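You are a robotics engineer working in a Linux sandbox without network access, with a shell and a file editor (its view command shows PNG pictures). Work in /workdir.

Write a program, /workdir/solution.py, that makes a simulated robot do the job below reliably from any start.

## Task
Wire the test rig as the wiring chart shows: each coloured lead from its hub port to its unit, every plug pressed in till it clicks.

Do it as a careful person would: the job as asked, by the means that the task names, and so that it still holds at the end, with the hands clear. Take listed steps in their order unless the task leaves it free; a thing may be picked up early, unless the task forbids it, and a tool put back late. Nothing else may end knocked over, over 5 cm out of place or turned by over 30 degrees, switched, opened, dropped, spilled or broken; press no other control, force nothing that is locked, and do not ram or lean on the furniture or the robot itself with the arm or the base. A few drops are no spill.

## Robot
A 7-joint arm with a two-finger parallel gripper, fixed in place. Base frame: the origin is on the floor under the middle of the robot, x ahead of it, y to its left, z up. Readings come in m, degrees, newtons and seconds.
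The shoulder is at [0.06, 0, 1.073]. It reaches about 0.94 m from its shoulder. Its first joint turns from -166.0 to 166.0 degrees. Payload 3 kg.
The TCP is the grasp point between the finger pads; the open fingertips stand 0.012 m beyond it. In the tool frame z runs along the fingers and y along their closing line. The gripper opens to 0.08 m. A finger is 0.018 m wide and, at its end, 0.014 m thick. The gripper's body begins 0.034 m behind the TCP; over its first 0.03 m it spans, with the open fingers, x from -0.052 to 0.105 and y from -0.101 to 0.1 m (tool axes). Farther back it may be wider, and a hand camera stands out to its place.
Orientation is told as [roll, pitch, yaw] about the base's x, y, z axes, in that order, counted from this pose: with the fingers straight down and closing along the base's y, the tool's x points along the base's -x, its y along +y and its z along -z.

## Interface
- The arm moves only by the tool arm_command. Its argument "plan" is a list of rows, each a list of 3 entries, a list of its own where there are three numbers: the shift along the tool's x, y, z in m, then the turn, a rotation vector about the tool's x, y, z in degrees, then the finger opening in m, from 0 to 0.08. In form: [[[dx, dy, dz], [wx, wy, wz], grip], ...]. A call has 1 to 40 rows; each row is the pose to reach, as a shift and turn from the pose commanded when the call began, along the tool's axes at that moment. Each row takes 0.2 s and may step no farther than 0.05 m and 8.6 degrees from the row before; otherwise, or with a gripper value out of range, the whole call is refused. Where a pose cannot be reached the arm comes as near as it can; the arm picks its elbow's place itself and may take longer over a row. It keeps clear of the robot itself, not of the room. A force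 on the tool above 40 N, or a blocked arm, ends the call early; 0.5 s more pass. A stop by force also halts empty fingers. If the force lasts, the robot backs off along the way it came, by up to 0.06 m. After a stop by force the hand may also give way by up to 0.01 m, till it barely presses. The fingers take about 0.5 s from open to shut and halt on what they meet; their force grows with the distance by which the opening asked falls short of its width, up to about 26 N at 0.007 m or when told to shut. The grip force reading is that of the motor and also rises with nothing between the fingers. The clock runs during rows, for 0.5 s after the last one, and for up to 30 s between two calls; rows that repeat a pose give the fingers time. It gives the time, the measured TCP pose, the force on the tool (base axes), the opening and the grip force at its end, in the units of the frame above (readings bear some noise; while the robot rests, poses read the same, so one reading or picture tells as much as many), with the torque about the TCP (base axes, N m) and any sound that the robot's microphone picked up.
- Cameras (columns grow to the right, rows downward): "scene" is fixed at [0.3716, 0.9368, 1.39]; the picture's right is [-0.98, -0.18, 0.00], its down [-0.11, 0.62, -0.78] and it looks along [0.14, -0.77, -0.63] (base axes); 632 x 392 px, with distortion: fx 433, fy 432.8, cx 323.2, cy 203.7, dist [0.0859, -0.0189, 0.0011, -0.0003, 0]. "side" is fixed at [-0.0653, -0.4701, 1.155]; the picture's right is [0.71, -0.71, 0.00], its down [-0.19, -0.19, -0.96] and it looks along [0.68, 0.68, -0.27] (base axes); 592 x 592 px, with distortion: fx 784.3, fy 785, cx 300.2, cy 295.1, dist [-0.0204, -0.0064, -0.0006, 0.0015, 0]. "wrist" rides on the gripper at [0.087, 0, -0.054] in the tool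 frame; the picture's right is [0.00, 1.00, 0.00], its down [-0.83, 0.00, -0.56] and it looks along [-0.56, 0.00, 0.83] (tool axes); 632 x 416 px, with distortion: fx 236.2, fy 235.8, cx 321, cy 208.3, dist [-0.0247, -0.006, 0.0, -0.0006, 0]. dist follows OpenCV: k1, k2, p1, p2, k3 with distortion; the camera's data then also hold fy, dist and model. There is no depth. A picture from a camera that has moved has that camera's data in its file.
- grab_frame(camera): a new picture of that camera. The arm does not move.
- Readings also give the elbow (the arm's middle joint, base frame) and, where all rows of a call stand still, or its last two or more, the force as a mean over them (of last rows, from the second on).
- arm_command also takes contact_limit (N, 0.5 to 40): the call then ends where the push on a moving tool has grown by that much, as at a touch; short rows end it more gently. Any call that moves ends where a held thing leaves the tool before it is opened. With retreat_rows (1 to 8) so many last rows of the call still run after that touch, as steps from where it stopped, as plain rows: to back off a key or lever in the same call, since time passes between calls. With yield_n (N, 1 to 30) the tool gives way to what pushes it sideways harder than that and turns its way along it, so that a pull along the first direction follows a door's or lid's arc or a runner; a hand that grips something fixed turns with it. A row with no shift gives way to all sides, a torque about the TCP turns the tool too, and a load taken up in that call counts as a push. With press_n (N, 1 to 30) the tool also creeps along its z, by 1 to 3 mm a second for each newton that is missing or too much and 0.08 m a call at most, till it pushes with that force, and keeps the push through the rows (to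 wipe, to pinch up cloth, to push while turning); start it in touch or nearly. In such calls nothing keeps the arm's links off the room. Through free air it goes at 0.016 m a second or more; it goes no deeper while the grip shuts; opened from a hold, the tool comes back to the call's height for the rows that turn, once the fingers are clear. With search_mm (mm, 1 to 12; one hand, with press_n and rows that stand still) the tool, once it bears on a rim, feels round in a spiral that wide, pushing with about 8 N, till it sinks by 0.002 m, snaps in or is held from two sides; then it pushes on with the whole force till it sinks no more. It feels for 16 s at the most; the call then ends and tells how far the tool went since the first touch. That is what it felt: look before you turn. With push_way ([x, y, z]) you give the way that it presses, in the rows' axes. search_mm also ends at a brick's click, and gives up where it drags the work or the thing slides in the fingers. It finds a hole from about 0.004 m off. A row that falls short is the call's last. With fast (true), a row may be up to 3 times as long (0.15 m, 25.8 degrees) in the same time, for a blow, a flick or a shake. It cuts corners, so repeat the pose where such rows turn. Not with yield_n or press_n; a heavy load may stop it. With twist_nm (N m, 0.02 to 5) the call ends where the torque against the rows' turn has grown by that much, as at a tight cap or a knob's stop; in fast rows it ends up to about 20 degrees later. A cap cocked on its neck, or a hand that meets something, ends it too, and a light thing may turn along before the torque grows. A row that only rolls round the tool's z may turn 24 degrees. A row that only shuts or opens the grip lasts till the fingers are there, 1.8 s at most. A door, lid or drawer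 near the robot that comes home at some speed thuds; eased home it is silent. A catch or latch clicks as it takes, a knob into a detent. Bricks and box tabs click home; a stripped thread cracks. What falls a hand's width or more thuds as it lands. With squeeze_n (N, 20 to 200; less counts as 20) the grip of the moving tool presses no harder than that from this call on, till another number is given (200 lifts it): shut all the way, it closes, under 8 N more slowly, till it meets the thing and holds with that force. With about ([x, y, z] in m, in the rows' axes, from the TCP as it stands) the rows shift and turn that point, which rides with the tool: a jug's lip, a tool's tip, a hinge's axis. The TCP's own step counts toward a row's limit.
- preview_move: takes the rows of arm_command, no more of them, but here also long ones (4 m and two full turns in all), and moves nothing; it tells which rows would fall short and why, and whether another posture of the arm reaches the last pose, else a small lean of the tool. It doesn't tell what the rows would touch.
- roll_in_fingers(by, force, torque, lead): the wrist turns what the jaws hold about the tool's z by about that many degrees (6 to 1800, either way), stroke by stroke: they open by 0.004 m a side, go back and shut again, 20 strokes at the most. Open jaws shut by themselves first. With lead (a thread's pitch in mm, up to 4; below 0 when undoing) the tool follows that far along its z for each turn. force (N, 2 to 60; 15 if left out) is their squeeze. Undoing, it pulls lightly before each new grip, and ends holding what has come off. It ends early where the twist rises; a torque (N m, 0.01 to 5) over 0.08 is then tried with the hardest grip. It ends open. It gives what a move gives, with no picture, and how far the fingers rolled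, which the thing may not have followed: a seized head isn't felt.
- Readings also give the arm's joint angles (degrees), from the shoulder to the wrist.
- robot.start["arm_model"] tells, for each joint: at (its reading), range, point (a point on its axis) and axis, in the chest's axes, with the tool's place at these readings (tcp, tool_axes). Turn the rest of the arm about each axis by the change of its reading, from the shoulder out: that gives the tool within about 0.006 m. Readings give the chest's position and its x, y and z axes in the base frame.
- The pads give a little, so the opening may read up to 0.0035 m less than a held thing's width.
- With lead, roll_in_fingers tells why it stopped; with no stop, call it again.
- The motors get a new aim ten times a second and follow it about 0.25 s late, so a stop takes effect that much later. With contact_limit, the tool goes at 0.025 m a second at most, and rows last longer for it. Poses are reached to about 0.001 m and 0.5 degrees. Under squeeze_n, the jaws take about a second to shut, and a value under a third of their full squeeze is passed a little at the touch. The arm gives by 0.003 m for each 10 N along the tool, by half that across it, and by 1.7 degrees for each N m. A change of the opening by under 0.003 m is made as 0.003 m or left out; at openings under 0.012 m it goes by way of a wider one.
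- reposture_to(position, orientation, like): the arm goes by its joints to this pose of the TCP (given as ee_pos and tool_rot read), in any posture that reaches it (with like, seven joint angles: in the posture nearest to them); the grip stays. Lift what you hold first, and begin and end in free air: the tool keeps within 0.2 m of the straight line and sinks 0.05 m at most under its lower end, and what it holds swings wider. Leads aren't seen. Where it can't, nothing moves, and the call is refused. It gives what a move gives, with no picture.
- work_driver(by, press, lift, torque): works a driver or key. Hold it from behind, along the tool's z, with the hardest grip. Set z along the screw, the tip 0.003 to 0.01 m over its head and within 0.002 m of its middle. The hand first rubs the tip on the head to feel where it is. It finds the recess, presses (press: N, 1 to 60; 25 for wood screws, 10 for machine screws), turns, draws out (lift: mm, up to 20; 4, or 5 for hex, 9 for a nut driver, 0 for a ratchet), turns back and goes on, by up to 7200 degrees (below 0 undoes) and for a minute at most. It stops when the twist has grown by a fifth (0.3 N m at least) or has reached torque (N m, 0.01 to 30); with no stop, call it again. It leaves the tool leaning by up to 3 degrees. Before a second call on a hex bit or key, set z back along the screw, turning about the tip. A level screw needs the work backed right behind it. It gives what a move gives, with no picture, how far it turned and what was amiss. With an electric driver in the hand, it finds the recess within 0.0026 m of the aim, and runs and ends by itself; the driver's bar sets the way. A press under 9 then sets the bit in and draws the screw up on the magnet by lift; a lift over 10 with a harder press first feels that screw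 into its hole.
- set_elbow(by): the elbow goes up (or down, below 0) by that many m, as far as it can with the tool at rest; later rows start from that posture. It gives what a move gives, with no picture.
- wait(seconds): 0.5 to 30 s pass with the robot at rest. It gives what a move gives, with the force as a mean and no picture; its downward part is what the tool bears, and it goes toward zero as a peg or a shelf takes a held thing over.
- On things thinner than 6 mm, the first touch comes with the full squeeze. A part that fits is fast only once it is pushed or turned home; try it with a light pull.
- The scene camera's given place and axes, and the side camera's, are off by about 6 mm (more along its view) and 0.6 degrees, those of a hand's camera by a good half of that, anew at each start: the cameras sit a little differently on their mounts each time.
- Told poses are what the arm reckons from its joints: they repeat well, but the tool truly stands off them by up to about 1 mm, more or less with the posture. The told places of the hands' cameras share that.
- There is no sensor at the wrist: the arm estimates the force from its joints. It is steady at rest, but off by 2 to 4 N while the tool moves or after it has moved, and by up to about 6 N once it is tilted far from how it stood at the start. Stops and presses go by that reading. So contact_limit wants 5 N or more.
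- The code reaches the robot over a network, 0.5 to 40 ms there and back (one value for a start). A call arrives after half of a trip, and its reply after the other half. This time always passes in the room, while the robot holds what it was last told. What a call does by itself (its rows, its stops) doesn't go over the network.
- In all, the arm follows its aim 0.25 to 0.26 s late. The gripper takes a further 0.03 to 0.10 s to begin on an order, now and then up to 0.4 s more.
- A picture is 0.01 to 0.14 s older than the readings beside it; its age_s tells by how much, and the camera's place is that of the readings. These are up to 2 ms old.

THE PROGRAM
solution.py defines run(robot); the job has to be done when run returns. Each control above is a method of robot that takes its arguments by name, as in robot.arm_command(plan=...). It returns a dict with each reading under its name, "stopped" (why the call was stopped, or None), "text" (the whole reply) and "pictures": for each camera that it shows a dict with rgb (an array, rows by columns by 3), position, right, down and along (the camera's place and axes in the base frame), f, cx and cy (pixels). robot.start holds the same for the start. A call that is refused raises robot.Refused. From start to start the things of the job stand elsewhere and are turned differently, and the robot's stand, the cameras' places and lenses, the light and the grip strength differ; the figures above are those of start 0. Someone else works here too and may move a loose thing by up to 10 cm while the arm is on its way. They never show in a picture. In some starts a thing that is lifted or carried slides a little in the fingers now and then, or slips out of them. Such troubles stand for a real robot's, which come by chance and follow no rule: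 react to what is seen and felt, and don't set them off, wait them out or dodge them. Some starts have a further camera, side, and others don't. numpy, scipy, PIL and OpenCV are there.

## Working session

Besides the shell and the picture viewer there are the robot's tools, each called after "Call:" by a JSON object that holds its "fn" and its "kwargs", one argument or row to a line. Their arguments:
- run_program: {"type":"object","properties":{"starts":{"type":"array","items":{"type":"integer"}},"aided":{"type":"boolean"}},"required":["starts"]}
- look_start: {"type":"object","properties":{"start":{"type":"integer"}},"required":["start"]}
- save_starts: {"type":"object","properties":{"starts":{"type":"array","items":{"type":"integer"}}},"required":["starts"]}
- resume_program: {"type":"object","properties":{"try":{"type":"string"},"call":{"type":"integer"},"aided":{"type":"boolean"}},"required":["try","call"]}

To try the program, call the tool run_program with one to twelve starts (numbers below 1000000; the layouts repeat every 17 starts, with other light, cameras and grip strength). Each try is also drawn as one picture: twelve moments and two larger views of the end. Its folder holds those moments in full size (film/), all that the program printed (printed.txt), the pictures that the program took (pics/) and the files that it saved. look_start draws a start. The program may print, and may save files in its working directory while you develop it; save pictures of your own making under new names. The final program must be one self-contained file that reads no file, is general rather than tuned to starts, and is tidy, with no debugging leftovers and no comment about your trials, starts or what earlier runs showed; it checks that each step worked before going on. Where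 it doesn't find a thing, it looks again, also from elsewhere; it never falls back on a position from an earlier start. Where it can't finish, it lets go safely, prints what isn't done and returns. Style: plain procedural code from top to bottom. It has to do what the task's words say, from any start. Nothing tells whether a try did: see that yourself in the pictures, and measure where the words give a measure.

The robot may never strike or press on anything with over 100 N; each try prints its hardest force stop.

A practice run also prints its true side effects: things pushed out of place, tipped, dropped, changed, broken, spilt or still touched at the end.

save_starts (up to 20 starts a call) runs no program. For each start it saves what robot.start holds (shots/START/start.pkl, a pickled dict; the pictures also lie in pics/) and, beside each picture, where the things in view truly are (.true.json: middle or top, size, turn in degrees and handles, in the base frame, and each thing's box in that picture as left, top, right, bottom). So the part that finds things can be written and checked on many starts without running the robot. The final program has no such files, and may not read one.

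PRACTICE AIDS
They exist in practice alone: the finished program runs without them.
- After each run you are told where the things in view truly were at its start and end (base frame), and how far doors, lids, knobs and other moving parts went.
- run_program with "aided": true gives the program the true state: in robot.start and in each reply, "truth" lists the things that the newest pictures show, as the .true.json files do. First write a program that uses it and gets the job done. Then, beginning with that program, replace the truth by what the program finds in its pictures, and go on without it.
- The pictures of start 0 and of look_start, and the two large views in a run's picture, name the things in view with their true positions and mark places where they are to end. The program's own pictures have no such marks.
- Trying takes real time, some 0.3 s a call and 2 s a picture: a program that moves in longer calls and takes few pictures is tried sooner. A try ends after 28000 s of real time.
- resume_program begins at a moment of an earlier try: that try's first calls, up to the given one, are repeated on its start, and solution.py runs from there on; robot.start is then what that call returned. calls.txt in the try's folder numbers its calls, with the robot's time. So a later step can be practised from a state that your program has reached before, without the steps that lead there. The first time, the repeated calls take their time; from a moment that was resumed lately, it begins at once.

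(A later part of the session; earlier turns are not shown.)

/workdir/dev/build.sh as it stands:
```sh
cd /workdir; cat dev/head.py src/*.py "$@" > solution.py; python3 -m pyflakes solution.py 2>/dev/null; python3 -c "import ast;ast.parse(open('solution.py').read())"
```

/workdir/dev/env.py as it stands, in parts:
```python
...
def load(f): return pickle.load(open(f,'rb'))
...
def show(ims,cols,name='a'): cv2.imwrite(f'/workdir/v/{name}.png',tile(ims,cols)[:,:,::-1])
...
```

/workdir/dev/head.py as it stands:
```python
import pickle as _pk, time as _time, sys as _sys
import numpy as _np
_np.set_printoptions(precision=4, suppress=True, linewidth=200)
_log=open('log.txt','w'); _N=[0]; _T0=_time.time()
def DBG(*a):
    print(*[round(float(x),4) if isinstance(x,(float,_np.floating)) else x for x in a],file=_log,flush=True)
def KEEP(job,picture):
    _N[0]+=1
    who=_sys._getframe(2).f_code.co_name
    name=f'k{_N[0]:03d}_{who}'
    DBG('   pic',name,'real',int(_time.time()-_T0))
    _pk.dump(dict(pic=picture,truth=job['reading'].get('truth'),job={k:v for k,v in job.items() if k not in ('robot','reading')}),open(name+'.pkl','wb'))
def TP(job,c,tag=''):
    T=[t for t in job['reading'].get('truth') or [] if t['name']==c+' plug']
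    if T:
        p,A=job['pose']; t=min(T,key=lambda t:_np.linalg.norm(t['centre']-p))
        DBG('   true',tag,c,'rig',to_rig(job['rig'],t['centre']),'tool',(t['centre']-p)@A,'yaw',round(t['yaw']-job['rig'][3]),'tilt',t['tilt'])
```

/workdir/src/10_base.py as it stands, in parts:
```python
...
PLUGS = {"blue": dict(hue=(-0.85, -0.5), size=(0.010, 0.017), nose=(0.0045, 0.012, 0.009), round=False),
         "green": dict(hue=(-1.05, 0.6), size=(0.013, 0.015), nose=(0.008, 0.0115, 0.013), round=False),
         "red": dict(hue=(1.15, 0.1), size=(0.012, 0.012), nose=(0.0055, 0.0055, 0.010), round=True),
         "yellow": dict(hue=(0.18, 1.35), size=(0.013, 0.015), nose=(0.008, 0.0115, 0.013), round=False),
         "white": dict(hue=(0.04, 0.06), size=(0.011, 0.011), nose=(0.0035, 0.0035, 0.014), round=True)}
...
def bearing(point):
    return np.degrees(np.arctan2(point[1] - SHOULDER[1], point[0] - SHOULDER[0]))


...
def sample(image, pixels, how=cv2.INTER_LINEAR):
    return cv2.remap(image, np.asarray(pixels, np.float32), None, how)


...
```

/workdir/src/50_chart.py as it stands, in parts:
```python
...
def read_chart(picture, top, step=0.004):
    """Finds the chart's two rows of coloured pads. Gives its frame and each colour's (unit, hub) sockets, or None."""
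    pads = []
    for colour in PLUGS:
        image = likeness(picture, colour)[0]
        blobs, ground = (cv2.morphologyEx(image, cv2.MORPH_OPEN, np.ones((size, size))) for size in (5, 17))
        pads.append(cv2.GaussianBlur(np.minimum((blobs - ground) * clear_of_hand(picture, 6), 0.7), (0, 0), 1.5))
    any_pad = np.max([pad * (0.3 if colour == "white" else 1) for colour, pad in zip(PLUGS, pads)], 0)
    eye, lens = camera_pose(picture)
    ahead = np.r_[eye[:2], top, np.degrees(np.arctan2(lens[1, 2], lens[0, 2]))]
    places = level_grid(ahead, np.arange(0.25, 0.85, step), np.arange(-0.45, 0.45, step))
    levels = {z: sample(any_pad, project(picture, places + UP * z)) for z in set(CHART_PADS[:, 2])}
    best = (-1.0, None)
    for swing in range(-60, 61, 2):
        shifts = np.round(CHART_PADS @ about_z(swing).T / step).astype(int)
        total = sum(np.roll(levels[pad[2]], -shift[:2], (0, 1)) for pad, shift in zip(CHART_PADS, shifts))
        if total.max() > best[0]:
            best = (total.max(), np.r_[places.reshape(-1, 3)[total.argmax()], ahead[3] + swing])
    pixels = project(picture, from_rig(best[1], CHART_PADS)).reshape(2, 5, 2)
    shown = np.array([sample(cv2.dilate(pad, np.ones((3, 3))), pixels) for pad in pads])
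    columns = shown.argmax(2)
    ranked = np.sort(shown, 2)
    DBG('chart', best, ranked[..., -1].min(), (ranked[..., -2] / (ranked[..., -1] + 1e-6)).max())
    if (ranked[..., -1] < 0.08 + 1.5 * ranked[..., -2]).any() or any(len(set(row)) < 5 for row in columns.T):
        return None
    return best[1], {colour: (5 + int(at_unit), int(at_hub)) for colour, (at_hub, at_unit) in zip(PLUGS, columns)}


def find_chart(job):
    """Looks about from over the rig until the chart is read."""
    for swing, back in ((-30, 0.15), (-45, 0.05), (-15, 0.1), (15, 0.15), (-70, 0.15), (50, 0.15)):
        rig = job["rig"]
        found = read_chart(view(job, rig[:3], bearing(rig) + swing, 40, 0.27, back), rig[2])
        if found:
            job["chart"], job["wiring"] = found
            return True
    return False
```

```bash
cd /workdir && cat src/70_insert.py src/90_run.py; cat dev/env.py
```

```text
# ---------------------------------------------------------------- plugging in

def holding(job, held):
    return grip_side(job, held["colour"]) is not None


def held_tip(held):
    return held["pivot"] + about_y(held["angle"])[:, 2] * held["length"]


def upright_at(job, held, point, swing=0.0):
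    """The tool pose that holds the plug upright with its tip at a point of the rig."""
    axes = tool_axes(job["rig"][3] + swing, held["angle"])
    return from_rig(job["rig"], point) - axes @ held_tip(held), axes


def over_rig(job, x, y, z, lean):
    return from_rig(job["rig"], [x, y, z]), tool_axes(job["rig"][3], lean)


def free_column(job, socket):
    """The place along the hub, nearest to a socket, where no plug stands."""
    return min((SOCKETS[port, 1] for port in range(5) if port not in job["seated"]), key=lambda y: abs(y - SOCKETS[socket, 1]))


def bring_lead(job, column, landing):
    """Lifts a whole lead clear, and lays its free end down before the hub on the way to the rig."""
    place, axes = job["aim"]
    high = np.r_[place[:2], job["rig"][2] + 0.31] - 0.04 * axes[:, 2] * [1, 1, 0]
    while stretch(high, axes) > 0.70:
        high = high - 0.01 * about_z(bearing(high))[:, 0]
    return (move(job, high, speed=0.12) and move_through(job, route(job, *over_rig(job, -0.23, landing, 0.3, 15), 0))
            and move_through(job, [over_rig(job, -0.225, landing, 0.215, 15), over_rig(job, -0.15, (landing + column) / 2, 0.15, 12),
                                   over_rig(job, -0.08, column, 0.14, 5)]))


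def bring_end(job, column):
    """Raises the free end of a lead before the hub, and takes it along to a column."""
    x, y, z = to_rig(job["rig"], job["aim"][0])
    height = 0.06 if x < HUB_FRONT - 0.02 else 0.09
    return move_through(job, [(from_rig(job["rig"], [x, y, max(z + 0.02, height - 0.03)]), None),
                              over_rig(job, -0.14, (y + column) / 2, height, 10), over_rig(job, -0.115, column, 0.08, 10)], speed=0.08)


def tip_on_edge(job, held, column):
    """Turns a plug that lies across the fingers nose down, by lowering its tail on the hub's front edge in a light grip."""
    def beside_edge(z):
        place, axes = over_rig(job, HUB_FRONT - 0.0125, column, z, 0)
        return place - axes @ held["pivot"], axes

    move_through(job, [beside_edge(0.05), beside_edge(0.012)], speed=0.08)
    set_grip(job, job["reading"]["gripper_width"] - 0.0005)
    done = move(job, *beside_edge(-0.015), speed=0.012)
    set_grip(job, 0)
    TP(job, held['colour'], 'tipped')
    held["angle"] = 48.0
    return move(job, *beside_edge(0.08), speed=0.08) and done


def square_up(job, held, column, lean):
    """Draws the nose against the back of the hub in a light grip, till the plug is upright with its tip at a known place."""
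    held["angle"] = lean
    face = HUB_BACK + PLUGS[held["colour"]]["nose"][1 - held["side"]] / 2
    before = job["rig"]
    if not move(job, *upright_at(job, held, [face + 0.022, column, 0.02]), speed=0.08):
        return False
    track_rig(job, look(job))
    if np.linalg.norm(job["rig"][:2] - before[:2]) > 0.005:
        return False
    move(job, *upright_at(job, held, [face + 0.022, column, -0.01]), speed=0.03)
    set_grip(job, job["reading"]["gripper_width"] - 0.0005)
    done = move(job, *upright_at(job, held, [face, column, -0.006]), speed=0.014)
    set_grip(job, 0)
    TP(job, held['colour'], 'wiped')
    return move_through(job, [upright_at(job, held, [face + 0.002, column, z]) for z in (-0.005, 0.012)], speed=0.03) and done


def lean_on(job, place, axes, lead):
    """Aims the tool that far below where it is, over a place. The arm is a spring: about 2 N for each mm that it lags."""
    send(job, [(np.r_[place[:2], job["pose"][0][2] - lead], axes)] * 2)
    DBG('lean', lead, 'depth', 1000 * (place[2] - job['pose'][0][2]), np.array(job['reading']['contact_force']) @ about_z(job['rig'][3]), job['sounds'].strip())
    return place[2] - job["pose"][0][2]


def feel_length(job, held, socket, swing):
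    """Touches the flat beside a socket with the tip, to learn how far the plug sticks out. Tells whether that is plausible."""
    place, axes = upright_at(job, held, SOCKETS[socket] + [-0.015, 0, 0], swing)
    if not move_through(job, [(place + 0.012 * UP, axes), (place + 0.001 * UP, axes)], speed=0.06):
        return False
    depth = place[2] - job["pose"][0][2]
    for _ in range(5):
        before, depth = depth, lean_on(job, place, axes, 0.003)
        if depth - before < 0.0009 or depth > 0.005:
            break
    DBG('felt', 1000 * depth)
    held["length"] -= depth
    move(job, place + (0.004 - depth) * UP, axes, speed=0.04)
    return abs(depth) < 0.004


def force_on_tool(job):
    return np.array(job["reading"].get("mean force", job["reading"]["contact_force"]))


def press_home(job, place, axes, rest):
    """Presses an entered plug down ever harder, giving way sideways, until it clicks."""
    lead = 0.007
    for _ in range(12):
        force = force_on_tool(job) - rest
        if "snap" in job["sounds"] or force[2] > 31 or job["reading"]["stopped"]:
            break
        place = place + np.clip(0.00012 * force, -0.0005, 0.0005) * [1, 1, 0]
        lead = min(lead + 0.0016, 0.022)
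        lean_on(job, place, axes, lead)
    lean_on(job, place, axes, 0)
    return "snap" in job["sounds"]


def push_in(job, held, socket, swing):
    """Feels for the socket round its expected place, and presses the plug home. Gives whether it entered and clicked."""
    job["sounds"] = job["sounds"].replace("snap", "")
    for dx, dy in ((0, 0), (0, 1), (0, -1), (-1, 0), (1, 0), (-1, 1), (-1, -1), (1, 1), (1, -1), (0, 2), (0, -2), (-2, 0), (2, 0)):
        place, axes = upright_at(job, held, SOCKETS[socket] + 0.0016 * np.array([dx, dy, 0]), swing)
        send(job, [(place + 0.003 * UP, axes)] * 2)
        if not holding(job, held):
            break
        rest = force_on_tool(job)
        if any(lean_on(job, place, axes, lead) > 0.0024 for lead in (0.006, 0.005, 0.006)):
            DBG('ENTERED', dx, dy)
            return True, press_home(job, place, axes, rest)
        send(job, [(place + 0.003 * UP, axes)])
    return False, False


def choose_stance(job, held, socket):
    """The turn about the plug and the lean with which the hand has room at a socket, or None."""
    swings = (0, 25, -25, 40, -40) if PLUGS[held["colour"]]["round"] else (0,) if held["side"] else (90, -90)
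    for lean in (28, 20, 12):
        for swing in swings:
            seat = SOCKETS[socket] - UP * (PLUGS[held["colour"]]["nose"][2] - 0.004)
            place, axes = upright_at(job, dict(held, angle=lean), seat, swing)
            if room_for(job, place[None], axes[None], 0.025)[0]:
                return swing, lean
    return None


def insert(job, held, socket):
    """From over the hub: sets the held plug upright and presses it into its socket. Tells whether it clicked."""
    column = free_column(job, socket)
    for attempt in range(3):
        if not (holding(job, held) and track_rig(job, look(job))):
            return False
        stance = choose_stance(job, held, socket)
        DBG('stance', stance)
        if stance is None:
            return False
        if (held["angle"] > WIPE_RANGE or attempt) and not tip_on_edge(job, held, column):
            return False
        squared = dict(held)
        if square_up(job, squared, column, stance[1]) and holding(job, held) and feel_length(job, squared, socket, stance[0]):
            entered, clicked = push_in(job, squared, socket, stance[0])
            TP(job, held['colour'], 'pressed')
            if clicked:
                return True
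        move(job, job["aim"][0] + 0.03 * UP, speed=0.03)
        move(job, *over_rig(job, -0.1, column, 0.1, 10), speed=0.08)
    return False


def put_down(job, y):
    """Lays the held plug on the bench before the hub."""
    move_through(job, [over_rig(job, -0.15, y, z, 0) for z in (0.08, 0.005)], speed=0.08)
    move(job, *over_rig(job, -0.15, y, BENCH_Z + 0.025, 0), contact_limit=6)
    let_go(job)


# ---------------------------------------------------------------- the job

def lead_order(wiring):
    """An order that keeps the hub port before each unit empty till that unit is plugged, at least for the flat plugs."""
    left, order = list(wiring), []
    while left:
        order.append(min(left, key=lambda colour: sum(2 - PLUGS[other]["round"] for other in left
                                                      if other != colour and wiring[other][0] == 5 + wiring[colour][1])))
        left.remove(order[-1])
    return order


def connect(job, colour, socket):
    """Gets a loose plug of that colour into a socket, starting again when it is lost or sits badly in the fingers."""
    at_unit, at_hub = job["wiring"][colour]
    landing = SOCKETS[at_unit, 1] + 0.06 * np.sign(SOCKETS[at_hub, 1] - SOCKETS[at_unit, 1])
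    for attempt in range(5):
        DBG('=====', f'{colour}{socket}_{attempt}')
        plugs = find_loose_plugs(job, colour, from_rig(job["rig"], [-0.14, landing, -0.028]) if socket == at_hub else None)
        plugs = [plug for plug in plugs if plug[2] is not None]
        if not plugs:
            continue
        inward = np.mean(job["taken_from"] or [SHOULDER], 0)
        plug = min(plugs, key=lambda plug: plug[2][0] + 30 * np.linalg.norm(plug[0] - inward))
        held = pick(job, colour, *plug)
        if held is None:
            continue
        if socket == at_unit:
            job["taken_from"].append(plug[0])
            bring_lead(job, free_column(job, socket), landing)
        else:
            bring_end(job, free_column(job, socket))
        if insert(job, held, socket):
            job["seated"].add(socket)
            let_go(job)
            return True
        if holding(job, held):
            put_down(job, SOCKETS[at_unit, 1] * 0.5 + 0.06 * (-1) ** attempt)
        else:
            let_go(job)
    return False


def run(robot):
    job = dict(robot=robot, grip=0.08, sounds="", mount=np.zeros(6), rig=np.array([0, 0, USUAL_BENCH - BENCH_Z, 0]),
               seated=set(), taken_from=[])
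    note_reading(job, robot.start)
    if not (find_rig(job) and find_chart(job)):
        print("Nothing is wired: the rig or its chart was not found.")
        return
    DBG(job['wiring'], job['rig'], job['chart'])
    for colour in lead_order(job["wiring"]):
        if not all(connect(job, colour, socket) for socket in job["wiring"][colour]):
            print(f"The {colour} lead is not wired.")
    view(job, job["rig"][:3], job["rig"][3], 0, 0.3, 0.2)
import glob,pickle,time,json,sys,os
import numpy as np
np.set_printoptions(precision=4, suppress=True, linewidth=160)
def DBG(*a): print(*a)
def KEEP(*a): pass
for _f in sorted(glob.glob('/workdir/src/*.py')): exec(compile(open(_f).read(),_f,'exec'))
def load(f): return pickle.load(open(f,'rb'))
def tile(ims,cols):
    H=max(i.shape[0] for i in ims);W=max(i.shape[1] for i in ims);rows=(len(ims)+cols-1)//cols
    M=np.zeros((rows*H,cols*W,3),np.uint8)
    for k,i in enumerate(ims): M[k//cols*H:k//cols*H+i.shape[0],k%cols*W:k%cols*W+i.shape[1]]=i if i.ndim==3 else i[...,None]
    return M
def show(ims,cols,name='a'): cv2.imwrite(f'/workdir/v/{name}.png',tile(ims,cols)[:,:,::-1])
def sections(run):
    out={}; cur=None
    for l in open(run+'/log.txt'):
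        w=l.split()
        if w and w[0]=='=====': cur=w[1]; out.setdefault(cur,[])
        elif w and w[0]=='pic' and cur: out[cur].append(f'{run}/{w[1]}.pkl')
    return out
def crop(pic,point,half=40,scale=3,im=None):
    u,v=project(pic,point); im=pic['rgb'] if im is None else im
    M=np.array([[scale,0,(half-u)*scale],[0,scale,(half-v)*scale]],float)
    return cv2.warpAffine(im,M,(int(2*half*scale),)*2,flags=cv2.INTER_CUBIC),M
UNITS=dict(red=6,yellow=8,green=5,white=9,blue=7); HUBS=dict(red=0,yellow=1,green=2,white=3,blue=4)
def draw_plug(pic,col,p,A,half=40,scale=3):
    im,M=crop(pic,p,half,scale)
    pts=outline(col,((camera_pose(pic)[0]-p)@A)[None])[0][0]
    n=np.array(PLUGS[col]['nose']); nz=box_corners((-n[0]/2,-n[1]/2,HALF_BODY+n[2]),(n[0]/2,n[1]/2,HALF_BODY+n[2]))
    for P,c in ((pts,(255,0,255)),(nz,(0,255,255))):
        for q in project(pic,P@A.T+p): cv2.circle(im,tuple(np.round((M@np.r_[q,1])*4).astype(int)),4,c,-1,cv2.LINE_AA,2)
    return im
def versus(col,p,A,truth):
    c=p+A[:,2]*(PLUGS[col]['nose'][2]-RELIEF)/2
    t=min([t for t in truth if t['name']==col+' plug'],key=lambda t:np.linalg.norm(t['centre']-c))
    return (c-t['centre'])*1000, np.degrees(np.arccos(abs(A[2,2])))-t['tilt'], (np.degrees(np.arctan2(A[1,1],A[0,1]))-t['yaw']+90)%180-90
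```

```bash
cd /workdir && sh dev/build.sh && nproc && free -g && df -h /workdir | tail -1 && du -sh runs
```

```text
2
               total        used        free      shared  buff/cache   available
Mem:               3           0           3           0           0           3
Swap:              0           0           0
/dev/vda        252G  2.3G   79G   3% /
853M	runs
```

Call:
{"fn": "run_program", "kwargs": {
  "starts": [0,3,5,6],
  "aided": true
}}

```text
start 0: the program ran to its end; ended at 27 s after 21 calls; force stops 0; side effects: none; picture: runs/010_start0/film.png
truly, at the start (base frame, m): red lead middle [0.624, 0.113, 0.757]; red plug middle [0.638, 0.215, 0.76], turned -176.0 degrees; red plug middle [0.595, 0.212, 0.76], turned -176.0 degrees; yellow lead middle [0.379, 0.096, 0.757]; yellow plug middle [0.393, 0.199, 0.76], turned -176.0 degrees; yellow plug middle [0.349, 0.195, 0.76], turned -176.0 degrees; green lead middle [0.706, 0.119, 0.757]; green plug middle [0.72, 0.223, 0.76], turned -176.0 degrees; green plug middle [0.676, 0.219, 0.76], turned -176.0 degrees; white lead middle [0.46, 0.101, 0.757]; white plug middle [0.475, 0.205, 0.76], turned -176.0 degrees; white plug middle [0.431, 0.202, 0.76], turned -176.0 degrees; blue lead middle [0.542, 0.108, 0.757]; blue plug middle [0.557, 0.209, 0.759], turned -176.0 degrees; blue plug middle [0.513, 0.205, 0.759], turned -176.0 degrees; leads tray middle [0.54, 0.131, 0.77], turned -176.0 degrees
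truly, at the end (base frame, m): red lead middle [0.624, 0.113, 0.757]; red plug middle [0.638, 0.215, 0.76], turned -176.0 degrees; red plug middle [0.595, 0.212, 0.76], turned -176.0 degrees; yellow lead middle [0.379, 0.096, 0.757]; yellow plug middle [0.393, 0.199, 0.76], turned -176.0 degrees; yellow plug middle [0.349, 0.195, 0.76], turned -176.0 degrees; green lead middle [0.706, 0.119, 0.757]; green plug middle [0.72, 0.223, 0.76], turned -176.0 degrees; green plug middle [0.676, 0.219, 0.76], turned -176.0 degrees; white lead middle [0.46, 0.101, 0.757]; white plug middle [0.475, 0.205, 0.76], turned -176.0 degrees; white plug middle [0.431, 0.202, 0.76], turned -176.0 degrees; blue lead middle [0.542, 0.108, 0.757]; blue plug middle [0.557, 0.209, 0.759], turned -176.0 degrees; blue plug middle [0.513, 0.205, 0.759], turned -176.0 degrees; test rig middle [0.539, 0.454, 0.785], turned -111.0 degrees
Nothing is wired: the rig or its chart was not found.

start 3: the program ran to its end; ended at 25 s after 21 calls; force stops 0; side effects: none; picture: runs/010_start3/film.png
truly, at the start (base frame, m): red lead middle [0.658, 0.078, 0.757]; red plug middle [0.679, 0.178, 0.76], turned -180.0 degrees; red plug middle [0.635, 0.178, 0.76], turned -180.0 degrees; yellow lead middle [0.412, 0.077, 0.757]; yellow plug middle [0.433, 0.178, 0.76], turned -180.0 degrees; yellow plug middle [0.389, 0.178, 0.76], turned -180.0 degrees; green lead middle [0.74, 0.078, 0.757]; green plug middle [0.761, 0.18, 0.76], turned -180.0 degrees; green plug middle [0.717, 0.18, 0.76], turned -180.0 degrees; white lead middle [0.494, 0.077, 0.757]; white plug middle [0.515, 0.179, 0.76], turned -180.0 degrees; white plug middle [0.471, 0.179, 0.76], turned -180.0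 degrees; blue lead middle [0.575, 0.078, 0.757]; blue plug middle [0.597, 0.177, 0.759], turned -180.0 degrees; blue plug middle [0.553, 0.177, 0.759], turned -180.0 degrees; leads tray middle [0.576, 0.101, 0.77], turned -180.0 degrees
truly, at the end (base frame, m): red lead middle [0.658, 0.078, 0.757]; red plug middle [0.679, 0.178, 0.76], turned -180.0 degrees; red plug middle [0.635, 0.178, 0.76], turned -180.0 degrees; yellow lead middle [0.412, 0.077, 0.757]; yellow plug middle [0.433, 0.178, 0.76], turned -180.0 degrees; yellow plug middle [0.389, 0.178, 0.76], turned -180.0 degrees; green lead middle [0.74, 0.078, 0.757]; green plug middle [0.761, 0.18, 0.76], turned -180.0 degrees; green plug middle [0.717, 0.18, 0.76], turned -180.0 degrees; white lead middle [0.494, 0.077, 0.757]; white plug middle [0.515, 0.179, 0.76], turned -180.0 degrees; white plug middle [0.471, 0.179, 0.76], turned -180.0 degrees; blue lead middle [0.575, 0.078, 0.757]; blue plug middle [0.597, 0.177, 0.759], turned -180.0 degrees; blue plug middle [0.553, 0.177, 0.759], turned -180.0 degrees; test rig middle [0.559, 0.389, 0.785], turned -100.0 degrees
Nothing is wired: the rig or its chart was not found.

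start 5: the program ran to its end; ended at 25 s after 21 calls; force stops 0; side effects: none; picture: runs/010_start5/film.png
truly, at the start (base frame, m): red lead middle [0.671, 0.007, 0.757]; red plug middle [0.689, 0.108, 0.76], turned -178.0 degrees; red plug middle [0.645, 0.106, 0.76], turned -178.0 degrees; yellow lead middle [0.425, -0.002, 0.757]; yellow plug middle [0.443, 0.1, 0.76], turned -178.0 degrees; yellow plug middle [0.399, 0.098, 0.76], turned -178.0 degrees; green lead middle [0.753, 0.01, 0.757]; green plug middle [0.771, 0.113, 0.76], turned -178.0 degrees; green plug middle [0.727, 0.111, 0.76], turned -178.0 degrees; white lead middle [0.507, 0.001, 0.757]; white plug middle [0.525, 0.104, 0.76], turned -178.0 degrees; white plug middle [0.481, 0.102, 0.76], turned -178.0 degrees; blue lead middle [0.589, 0.004, 0.757]; blue plug middle [0.607, 0.105, 0.759], turned -178.0 degrees; blue plug middle [0.563, 0.103, 0.759], turned -178.0 degrees; leads tray middle [0.588, 0.027, 0.77], turned -178.0 degrees
truly, at the end (base frame, m): red lead middle [0.671, 0.007, 0.757]; red plug middle [0.689, 0.108, 0.76], turned -178.0 degrees; red plug middle [0.645, 0.106, 0.76], turned -178.0 degrees; yellow lead middle [0.425, -0.002, 0.757]; yellow plug middle [0.443, 0.1, 0.76], turned -178.0 degrees; yellow plug middle [0.399, 0.098, 0.76], turned -178.0 degrees; green lead middle [0.753, 0.01, 0.757]; green plug middle [0.771, 0.113, 0.76], turned -178.0 degrees; green plug middle [0.727, 0.111, 0.76], turned -178.0 degrees; white lead middle [0.507, 0.001, 0.757]; white plug middle [0.525, 0.104, 0.76], turned -178.0 degrees; white plug middle [0.481, 0.102, 0.76], turned -178.0 degrees; blue lead middle [0.589, 0.004, 0.757];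 blue plug middle [0.607, 0.105, 0.759], turned -178.0 degrees; blue plug middle [0.563, 0.103, 0.759], turned -178.0 degrees; test rig middle [0.573, 0.331, 0.785], turned -96.0 degrees
Nothing is wired: the rig or its chart was not found.

start 6: the program ran to its end; ended at 26 s after 21 calls; force stops 0; side effects: none; picture: runs/010_start6/film.png
truly, at the start (base frame, m): red lead middle [0.656, 0.143, 0.757]; red plug middle [0.683, 0.242, 0.76], turned 178.0 degrees; red plug middle [0.639, 0.244, 0.76], turned 178.0 degrees; yellow lead middle [0.411, 0.154, 0.757]; yellow plug middle [0.437, 0.254, 0.76], turned 178.0 degrees; yellow plug middle [0.393, 0.256, 0.76], turned 178.0 degrees; green lead middle [0.739, 0.139, 0.757]; green plug middle [0.765, 0.24, 0.76], turned 178.0 degrees; green plug middle [0.721, 0.242, 0.76], turned 178.0 degrees; white lead middle [0.493, 0.15, 0.757]; white plug middle [0.519, 0.251, 0.76], turned 178.0 degrees; white plug middle [0.475, 0.253, 0.76], turned 178.0 degrees; blue lead middle [0.574, 0.147, 0.757]; blue plug middle [0.601, 0.245, 0.759], turned 178.0 degrees; blue plug middle [0.557, 0.247, 0.759], turned 178.0 degrees
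truly, at the end (base frame, m): red lead middle [0.656, 0.143, 0.757]; red plug middle [0.683, 0.242, 0.76], turned 178.0 degrees; red plug middle [0.639, 0.244, 0.76], turned 178.0 degrees; yellow lead middle [0.411, 0.154, 0.757]; yellow plug middle [0.437, 0.254, 0.76], turned 178.0 degrees; yellow plug middle [0.393, 0.256, 0.76], turned 178.0 degrees; green lead middle [0.739, 0.139, 0.757]; green plug middle [0.765, 0.24, 0.76], turned 178.0 degrees; green plug middle [0.721, 0.242, 0.76], turned 178.0 degrees; white lead middle [0.493, 0.15, 0.757]; white plug middle [0.519, 0.251, 0.76], turned 178.0 degrees; white plug middle [0.475, 0.253, 0.76], turned 178.0 degrees; blue lead middle [0.574, 0.147, 0.757]; blue plug middle [0.601, 0.245, 0.759], turned 178.0 degrees; blue plug middle [0.557, 0.247, 0.759], turned 178.0 degrees; test rig middle [0.569, 0.463, 0.785], turned -91.0 degrees
Nothing is wired: the rig or its chart was not found.
```

```bash
cd /workdir && for s in 0 3; do grep -v '^   \.' runs/010_start$s/log.txt; done; cat > dev/t.py <<'E'
exec(open('dev/env.py').read())
ims=[]
for s in (0,3):
    for f in sorted(glob.glob(f'runs/010_start{s}/k*.pkl'))[5:8]:
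        ims.append(load(f)['pic']['rgb'])
show(ims,3)
E
python3 dev/t.py
```

```text
   pic k001_find_rig real 1
   pic k002_view real 6
   pic k003_view real 9
sockets 3.8021 10 [0.0906 0.0301 0.1382 0.0194 0.0922 0.1275 0.0581 0.3072 0.1086 0.1133] [  0.5405   0.4499   0.7912 -20.8149]
   pic k004_view real 12
   pic k005_view real 14
calibrate [30, 25, 27] [4, 4, 4] [  0.0023  -0.0019  -0.0019  -0.0051   0.0052   0.0003   0.5401   0.4536   0.7924 -20.7419] rms 0.4681
   pic k006_view real 17
chart (np.float32(5.963456), array([0.8377, 0.2885, 0.7924, 1.6316])) 0.6896 0.9985
   pic k007_view real 19
chart (np.float32(5.9876957), array([0.8351, 0.2876, 0.7924, 2.6951])) 0.6771 0.9999
   pic k008_view real 22
chart (np.float32(5.2561965), array([ 0.8236,  0.2949,  0.7924, -3.334 ])) 0.0 0.9985
   pic k009_view real 24
chart (np.float32(2.4579532), array([ 1.1313,  0.8041,  0.7924, -1.3437])) 0.0 0.9033
   pic k010_view real 26
chart (np.float32(5.296197), array([0.8299, 0.2873, 0.7924, 3.4139])) 0.4888 0.993
   pic k011_view real 30
chart (np.float32(1.0829127), array([  0.6883,   1.0948,   0.7924, 147.5872])) 0.0 0.9387
   pic k001_find_rig real 1
   pic k002_view real 5
   pic k003_view real 8
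sockets 4.2715 10 [0.045  0.0867 0.1146 0.0443 0.0897 0.1621 0.1069 0.2041 0.0796 0.1003] [  0.5648   0.386    0.7906 -10.1395]
   pic k004_view real 11
   pic k005_view real 14
calibrate [30, 27, 28] [4, 4, 4] [  0.0007  -0.0035  -0.0048   0.0015   0.003    0.0005   0.5596   0.3886   0.7927 -10.1121] rms 0.5522
   pic k006_view real 17
chart (np.float32(5.419313), array([0.9131, 0.2754, 0.7927, 1.9858])) 0.4454 0.9968
   pic k007_view real 19
chart (np.float32(5.8019285), array([0.9151, 0.273 , 0.7927, 2.771 ])) 0.4917 0.9999
   pic k008_view real 21
chart (np.float32(5.912581), array([0.9176, 0.2732, 0.7927, 2.9173])) 0.5737 0.9994
   pic k009_view real 24
chart (np.float32(4.435396), array([0.9268, 0.2755, 0.7927, 5.0226])) 0.0 0.997
   pic k010_view real 26
chart (np.float32(5.011372), array([0.91  , 0.2712, 0.7927, 5.8851])) 0.325 0.9941
   pic k011_view real 30
chart (np.float32(1.1535091), array([ 0.6171,  0.6051,  0.7927, 29.8908])) 0.0 0.6482
```

View /workdir/v/a.png

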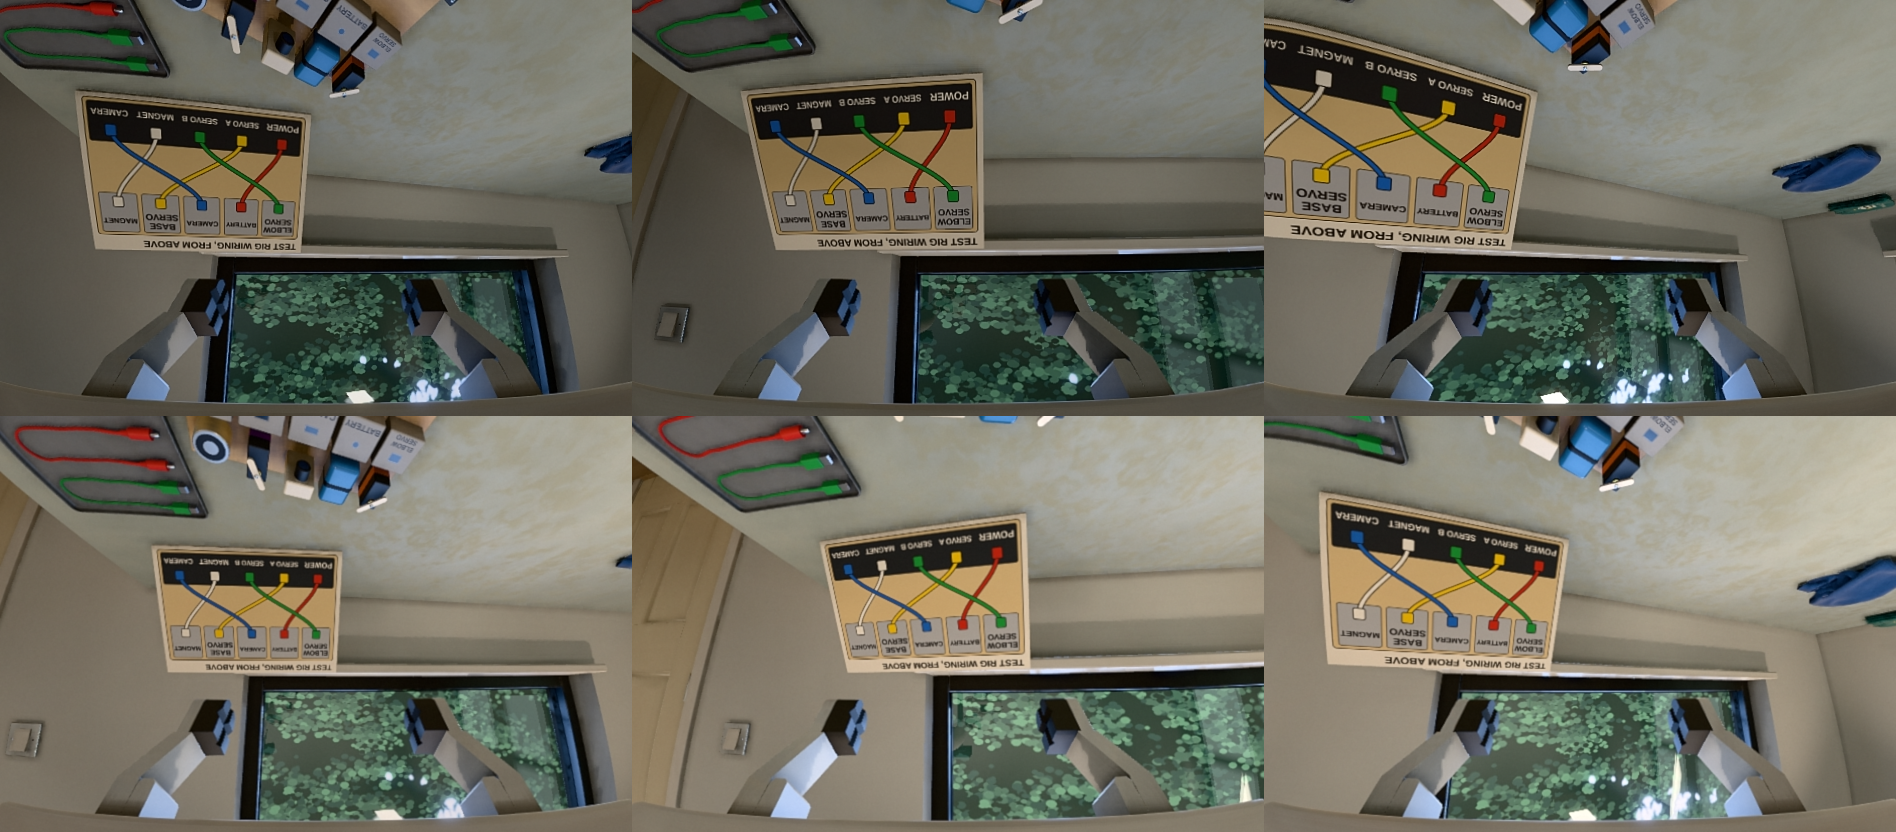

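```bash
cd /workdir && python3 - <<'E'
s=open('src/50_chart.py').read()
s=s.replace("""    shown = np.array([sample(cv2.dilate(pad, np.ones((3, 3))), pixels) for pad in pads])
""","""    shown = np.array([sample(cv2.dilate(pad, np.ones((3, 3))), pixels) for pad in pads])
    white = list(PLUGS).index("white")
    shown[white] = np.maximum(shown[white] - 2 * np.delete(shown, white, 0).max(0), 0)
""")
s=s.replace("bearing(rig) + swing, 40, 0.27, back)","bearing(rig) + swing, 28, 0.27, back)").replace("((-30, 0.15), (-45, 0.05), (-15, 0.1)","((-35, 0.15), (-45, 0.05), (-15, 0.1)")
open('src/50_chart.py','w').write(s)
E
cat > dev/t.py <<'E'
exec(open('dev/env.py').read())
for s in (0,3,5,6):
    for f in sorted(glob.glob(f'runs/010_start{s}/k*.pkl'))[5:]:
        d=load(f); r=read_chart(d['pic'],d['job']['rig'][2]); print(f, r and r[1])
E
python3 dev/t.py
```

```text
chart (np.float32(5.963456), array([0.8377, 0.2885, 0.7924, 1.6316])) 0.6054797 0.06752355
runs/010_start0/k006_view.pkl {'blue': (7, 4), 'green': (5, 2), 'red': (6, 0), 'yellow': (8, 1), 'white': (9, 3)}
chart (np.float32(5.9876957), array([0.8351, 0.2876, 0.7924, 2.6951])) 0.607788 0.06581676
runs/010_start0/k007_view.pkl {'blue': (7, 4), 'green': (5, 2), 'red': (6, 0), 'yellow': (8, 1), 'white': (9, 3)}
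chart (np.float32(5.2561965), array([ 0.8236,  0.2949,  0.7924, -3.334 ])) 0.0 0.045201562
runs/010_start0/k008_view.pkl None
chart (np.float32(2.4579532), array([ 1.1313,  0.8041,  0.7924, -1.3437])) 0.0 0.9332514
runs/010_start0/k009_view.pkl None
chart (np.float32(5.296197), array([0.8299, 0.2873, 0.7924, 3.4139])) 0.48876816 0.057707142
runs/010_start0/k010_view.pkl {'blue': (7, 4), 'green': (5, 2), 'red': (6, 0), 'yellow': (8, 1), 'white': (9, 3)}
chart (np.float32(1.0829127), array([  0.6883,   1.0948,   0.7924, 147.5872])) 0.0 0.93874454
runs/010_start0/k011_view.pkl None
chart (np.float32(5.419313), array([0.9131, 0.2754, 0.7927, 1.9858])) 0.39640123 0.03650346
runs/010_start3/k006_view.pkl {'blue': (7, 4), 'green': (5, 2), 'red': (6, 0), 'yellow': (8, 1), 'white': (9, 3)}
chart (np.float32(5.8019285), array([0.9151, 0.273 , 0.7927, 2.771 ])) 0.4411228 0.036989514
runs/010_start3/k007_view.pkl {'blue': (7, 4), 'green': (5, 2), 'red': (6, 0), 'yellow': (8, 1), 'white': (9, 3)}
chart (np.float32(5.912581), array([0.9176, 0.2732, 0.7927, 2.9173])) 0.5166677 0.0451201
runs/010_start3/k008_view.pkl {'blue': (7, 4), 'green': (5, 2), 'red': (6, 0), 'yellow': (8, 1), 'white': (9, 3)}
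chart (np.float32(4.435396), array([0.9268, 0.2755, 0.7927, 5.0226])) 0.0 0.013142413
runs/010_start3/k009_view.pkl None
chart (np.float32(5.011372), array([0.91  , 0.2712, 0.7927, 5.8851])) 0.32498688 0.040870722
runs/010_start3/k010_view.pkl {'blue': (7, 4), 'green': (5, 2), 'red': (6, 0), 'yellow': (8, 1), 'white': (9, 3)}
chart (np.float32(1.1535091), array([ 0.6171,  0.6051,  0.7927, 29.8908])) 0.0 0.64820886
runs/010_start3/k011_view.pkl None
chart (np.float32(5.7735853), array([0.8847, 0.1755, 0.7929, 4.633 ])) 0.49300644 0.017150458
runs/010_start5/k006_view.pkl {'blue': (7, 4), 'green': (5, 2), 'red': (6, 0), 'yellow': (8, 1), 'white': (9, 3)}
chart (np.float32(5.870366), array([0.8794, 0.1792, 0.7929, 3.2631])) 0.4792402 0.019500542
runs/010_start5/k007_view.pkl {'blue': (7, 4), 'green': (5, 2), 'red': (6, 0), 'yellow': (8, 1), 'white': (9, 3)}
chart (np.float32(5.995418), array([0.8822, 0.1788, 0.7929, 3.3396])) 0.65328395 0.020128813
runs/010_start5/k008_view.pkl {'blue': (7, 4), 'green': (5, 2), 'red': (6, 0), 'yellow': (8, 1), 'white': (9, 3)}
chart (np.float32(4.4064693), array([0.8886, 0.1809, 0.7929, 5.3774])) 0.0 0.016567545
runs/010_start5/k009_view.pkl None
chart (np.float32(5.0571046), array([0.8834, 0.1762, 0.7929, 4.3467])) 0.36433527 0.028057836
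runs/010_start5/k010_view.pkl {'blue': (7, 4), 'green': (5, 2), 'red': (6, 0), 'yellow': (8, 1), 'white': (9, 3)}
chart (np.float32(1.2525862), array([ 0.5182,  0.7752,  0.7929, 26.7486])) 0.0 0.6326681
runs/010_start5/k011_view.pkl None
chart (np.float32(5.6570644), array([ 0.8958,  0.4256,  0.7925, 10.4126])) 0.34262747 0.081650406
runs/010_start6/k006_view.pkl {'blue': (7, 4), 'green': (5, 2), 'red': (6, 0), 'yellow': (8, 1), 'white': (9, 3)}
chart (np.float32(5.906606), array([ 0.8951,  0.4255,  0.7925, 11.3644])) 0.44037336 0.0782975
runs/010_start6/k007_view.pkl {'blue': (7, 4), 'green': (5, 2), 'red': (6, 0), 'yellow': (8, 1), 'white': (9, 3)}
chart (np.float32(5.934664), array([0.8957, 0.4257, 0.7925, 9.341 ])) 0.4896397 0.07873336
runs/010_start6/k008_view.pkl {'blue': (7, 4), 'green': (5, 2), 'red': (6, 0), 'yellow': (8, 1), 'white': (9, 3)}
chart (np.float32(5.5416675), array([ 0.9029,  0.424 ,  0.7925, 13.5095])) 0.0 0.05592299
runs/010_start6/k009_view.pkl None
chart (np.float32(5.6166835), array([ 0.8958,  0.4234,  0.7925, 10.2207])) 0.41995 0.07378457
runs/010_start6/k010_view.pkl {'blue': (7, 4), 'green': (5, 2), 'red': (6, 0), 'yellow': (8, 1), 'white': (9, 3)}
chart (np.float32(1.6450708), array([  0.8505,   0.5755,   0.7925, 106.24  ])) 0.0 0.53479844
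runs/010_start6/k011_view.pkl None
```

```bash
cd /workdir && sh dev/build.sh
```

```text
(no output)
```

Call:
{"fn": "run_program", "kwargs": {
  "starts": [0,3,6],
  "aided": true
}}

```text
start 0: the program crashed; ended at 299 s after 255 calls; force stops 0; side effects: none; picture: runs/011_start0/film.png
truly, at the start (base frame, m): red lead middle [0.624, 0.113, 0.757]; red plug middle [0.638, 0.215, 0.76], turned -176.0 degrees; red plug middle [0.595, 0.212, 0.76], turned -176.0 degrees; yellow lead middle [0.379, 0.096, 0.757]; yellow plug middle [0.393, 0.199, 0.76], turned -176.0 degrees; yellow plug middle [0.349, 0.195, 0.76], turned -176.0 degrees; green lead middle [0.706, 0.119, 0.757]; green plug middle [0.72, 0.223, 0.76], turned -176.0 degrees; green plug middle [0.676, 0.219, 0.76], turned -176.0 degrees; white lead middle [0.46, 0.101, 0.757]; white plug middle [0.475, 0.205, 0.76], turned -176.0 degrees; white plug middle [0.431, 0.202, 0.76], turned -176.0 degrees; blue lead middle [0.542, 0.108, 0.757]; blue plug middle [0.557, 0.209, 0.759], turned -176.0 degrees; blue plug middle [0.513, 0.205, 0.759], turned -176.0 degrees; leads tray middle [0.54, 0.131, 0.77], turned -176.0 degrees
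truly, at the end (base frame, m): red lead middle [0.624, 0.113, 0.757]; red plug middle [0.639, 0.215, 0.76], turned -176.0 degrees; red plug middle [0.595, 0.212, 0.76], turned -176.0 degrees; yellow lead middle [0.379, 0.096, 0.757]; yellow plug middle [0.393, 0.199, 0.76], turned -176.0 degrees; yellow plug middle [0.35, 0.196, 0.76], turned -176.0 degrees; green lead middle [0.706, 0.119, 0.757]; green plug middle [0.721, 0.223, 0.76], turned -176.0 degrees; green plug middle [0.677, 0.219, 0.76], turned -176.0 degrees; white lead middle [0.461, 0.101, 0.757]; white plug middle [0.475, 0.205, 0.76], turned -176.0 degrees; white plug middle [0.431, 0.202, 0.76], turned -176.0 degrees; blue lead middle [0.57, 0.452, 0.817]; blue plug middle [0.49, 0.368, 0.78], turned -73.0 degrees; blue plug middle [0.565, 0.444, 0.807], turned -109.0 degrees; test rig middle [0.539, 0.454, 0.785], turned -111.0 degrees
The blue lead is not wired.
Traceback (most recent call last):
  File "solution.py", line 1109, in run
    if not all(connect(job, colour, socket) for socket in job["wiring"][colour]):
           ~~~^^^^^^^^^^^^^^^^^^^^^^^^^^^^^^^^^^^^^^^^^^^^^^^^^^^^^^^^^^^^^^^^^^
  File "solution.py", line 1109, in <genexpr>
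    if not all(connect(job, colour, socket) for socket in job["wiring"][colour]):
               ~~~~~~~^^^^^^^^^^^^^^^^^^^^^
  File "solution.py", line 1081, in connect
    held = pick(job, colour, *plug)
  File "solution.py", line 858, in pick
    move(job, spot + 0.006 * UP, tool, speed=0.04)
    ~~~~^^^^^^^^^^^^^^^^^^^^^^^^^^^^^^^^^^^^^^^^^^
  File "solution.py", line 241, in move
    return move_through(job, [(place, axes)], **options)
  File "solution.py", line 235, in move_through
    if send(job, batch, grip, **(dict(options, fast=True) if long_rows else options))["stopped"]:
       ~~~~^^^^^^^^^^^^^^^^^^^^^^^^^^^^^^^^^^^^^^^^^^^^^^^^^^^^^^^^^^^^^^^^^^^^^^^^^^
  File "solution.py", line 209, in send
    return note_reading(job, job["robot"].arm_command(plan=plan, **options), poses[-1])
                             ~~~~~~~~~~~~~~~~~~~~~~~~^^^^^^^^^^^^^^^^^^^^^^
Refused: row 1 steps farther than a row can; nothing moved

start 3: the program crashed; ended at 152 s after 107 calls; force stops 1, the hardest at 40 N; side effects: rig blue lead a is still touched; picture: runs/011_start3/film.png
truly, at the start (base frame, m): red lead middle [0.658, 0.078, 0.757]; red plug middle [0.679, 0.178, 0.76], turned -180.0 degrees; red plug middle [0.635, 0.178, 0.76], turned -180.0 degrees; yellow lead middle [0.412, 0.077, 0.757]; yellow plug middle [0.433, 0.178, 0.76], turned -180.0 degrees; yellow plug middle [0.389, 0.178, 0.76], turned -180.0 degrees; green lead middle [0.74, 0.078, 0.757]; green plug middle [0.761, 0.18, 0.76], turned -180.0 degrees; green plug middle [0.717, 0.18, 0.76], turned -180.0 degrees; white lead middle [0.494, 0.077, 0.757]; white plug middle [0.515, 0.179, 0.76], turned -180.0 degrees; white plug middle [0.471, 0.179, 0.76], turned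 -180.0 degrees; blue lead middle [0.575, 0.078, 0.757]; blue plug middle [0.597, 0.177, 0.759], turned -180.0 degrees; blue plug middle [0.553, 0.177, 0.759], turned -180.0 degrees; leads tray middle [0.576, 0.101, 0.77], turned -180.0 degrees
truly, at the end (base frame, m): red lead middle [0.657, 0.078, 0.757]; red plug middle [0.679, 0.178, 0.76], turned -180.0 degrees; red plug middle [0.635, 0.178, 0.76], turned -180.0 degrees; yellow lead middle [0.412, 0.077, 0.757]; yellow plug middle [0.433, 0.178, 0.76], turned -180.0 degrees; yellow plug middle [0.389, 0.178, 0.76], turned -180.0 degrees; green lead middle [0.74, 0.078, 0.757]; green plug middle [0.761, 0.181, 0.76], turned -180.0 degrees; green plug middle [0.717, 0.18, 0.76], turned -180.0 degrees; white lead middle [0.494, 0.077, 0.757]; white plug middle [0.515, 0.179, 0.76], turned -180.0 degrees; white plug middle [0.471, 0.179, 0.76], turned -180.0 degrees; blue lead middle [0.529, 0.379, 0.814]; blue plug middle [0.413, 0.415, 0.786], turned 119.0 degrees; blue plug middle [0.579, 0.378, 0.807], turned -101.0 degrees; test rig middle [0.552, 0.383, 0.785], turned -101.0 degrees
Traceback (most recent call last):
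  File "solution.py", line 1109, in run
    if not all(connect(job, colour, socket) for socket in job["wiring"][colour]):
           ~~~^^^^^^^^^^^^^^^^^^^^^^^^^^^^^^^^^^^^^^^^^^^^^^^^^^^^^^^^^^^^^^^^^^
  File "solution.py", line 1109, in <genexpr>
    if not all(connect(job, colour, socket) for socket in job["wiring"][colour]):
               ~~~~~~~^^^^^^^^^^^^^^^^^^^^^
  File "solution.py", line 1089, in connect
    if insert(job, held, socket):
       ~~~~~~^^^^^^^^^^^^^^^^^^^
  File "solution.py", line 1037, in insert
    if (held["angle"] > WIPE_RANGE or attempt) and not tip_on_edge(job, held, column):
                                                       ~~~~~~~~~~~^^^^^^^^^^^^^^^^^^^
  File "solution.py", line 933, in tip_on_edge
    done = move(job, *beside_edge(-0.015), speed=0.012)
  File "solution.py", line 241, in move
    return move_through(job, [(place, axes)], **options)
  File "solution.py", line 235, in move_through
    if send(job, batch, grip, **(dict(options, fast=True) if long_rows else options))["stopped"]:
       ~~~~^^^^^^^^^^^^^^^^^^^^^^^^^^^^^^^^^^^^^^^^^^^^^^^^^^^^^^^^^^^^^^^^^^^^^^^^^^
  File "solution.py", line 209, in send
    return note_reading(job, job["robot"].arm_command(plan=plan, **options), poses[-1])
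                             ~~~~~~~~~~~~~~~~~~~~~~~~^^^^^^^^^^^^^^^^^^^^^^
Refused: row 1 steps farther than a row can; nothing moved

start 6: the program crashed; ended at 170 s after 132 calls; force stops 0; side effects: none; picture: runs/011_start6/film.png
truly, at the start (base frame, m): red lead middle [0.656, 0.143, 0.757]; red plug middle [0.683, 0.242, 0.76], turned 178.0 degrees; red plug middle [0.639, 0.244, 0.76], turned 178.0 degrees; yellow lead middle [0.411, 0.154, 0.757]; yellow plug middle [0.437, 0.254, 0.76], turned 178.0 degrees; yellow plug middle [0.393, 0.256, 0.76], turned 178.0 degrees; green lead middle [0.739, 0.139, 0.757]; green plug middle [0.765, 0.24, 0.76], turned 178.0 degrees; green plug middle [0.721, 0.242, 0.76], turned 178.0 degrees; white lead middle [0.493, 0.15, 0.757]; white plug middle [0.519, 0.251, 0.76], turned 178.0 degrees; white plug middle [0.475, 0.253, 0.76], turned 178.0 degrees; blue lead middle [0.574, 0.147, 0.757]; blue plug middle [0.601, 0.245, 0.759], turned 178.0 degrees; blue plug middle [0.557, 0.247, 0.759], turned 178.0 degrees
truly, at the end (base frame, m): red lead middle [0.657, 0.142, 0.757]; red plug middle [0.683, 0.242, 0.76], turned 178.0 degrees; red plug middle [0.639, 0.244, 0.76], turned 178.0 degrees; yellow lead middle [0.412, 0.154, 0.757]; yellow plug middle [0.438, 0.254, 0.76], turned 178.0 degrees; yellow plug middle [0.394, 0.256, 0.76], turned 178.0 degrees; green lead middle [0.739, 0.139, 0.757]; green plug middle [0.765, 0.24, 0.76], turned 178.0 degrees; green plug middle [0.721, 0.242, 0.76], turned 178.0 degrees; white lead middle [0.494, 0.15, 0.757]; white plug middle [0.519, 0.251, 0.76], turned 178.0 degrees; white plug middle [0.475, 0.253, 0.76], turned 178.0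 degrees; blue lead middle [0.557, 0.447, 0.829]; blue plug middle [0.486, 0.362, 0.807], turned -91.0 degrees; blue plug middle [0.595, 0.462, 0.807], turned -92.0 degrees; test rig middle [0.567, 0.462, 0.785], turned -92.0 degrees
Traceback (most recent call last):
  File "solution.py", line 1109, in run
    if not all(connect(job, colour, socket) for socket in job["wiring"][colour]):
           ~~~^^^^^^^^^^^^^^^^^^^^^^^^^^^^^^^^^^^^^^^^^^^^^^^^^^^^^^^^^^^^^^^^^^
  File "solution.py", line 1109, in <genexpr>
    if not all(connect(job, colour, socket) for socket in job["wiring"][colour]):
               ~~~~~~~^^^^^^^^^^^^^^^^^^^^^
  File "solution.py", line 1081, in connect
    held = pick(job, colour, *plug)
  File "solution.py", line 848, in pick
    if not travel(job, above, tool, opening):
           ~~~~~~^^^^^^^^^^^^^^^^^^^^^^^^^^^
  File "solution.py", line 260, in travel
    return move_through(job, route(job, place, axes, job["rig"][2] + 0.16), grip, speed=0.22, spin=50)
  File "solution.py", line 235, in move_through
    if send(job, batch, grip, **(dict(options, fast=True) if long_rows else options))["stopped"]:
       ~~~~^^^^^^^^^^^^^^^^^^^^^^^^^^^^^^^^^^^^^^^^^^^^^^^^^^^^^^^^^^^^^^^^^^^^^^^^^^
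  File "solution.py", line 209, in send
    return note_reading(job, job["robot"].arm_command(plan=plan, **options), poses[-1])
                             ~~~~~~~~~~~~~~~~~~~~~~~~^^^^^^^^^^^^^^^^^^^^^^
Refused: the rows must be a list of 1 to 40 entries
```

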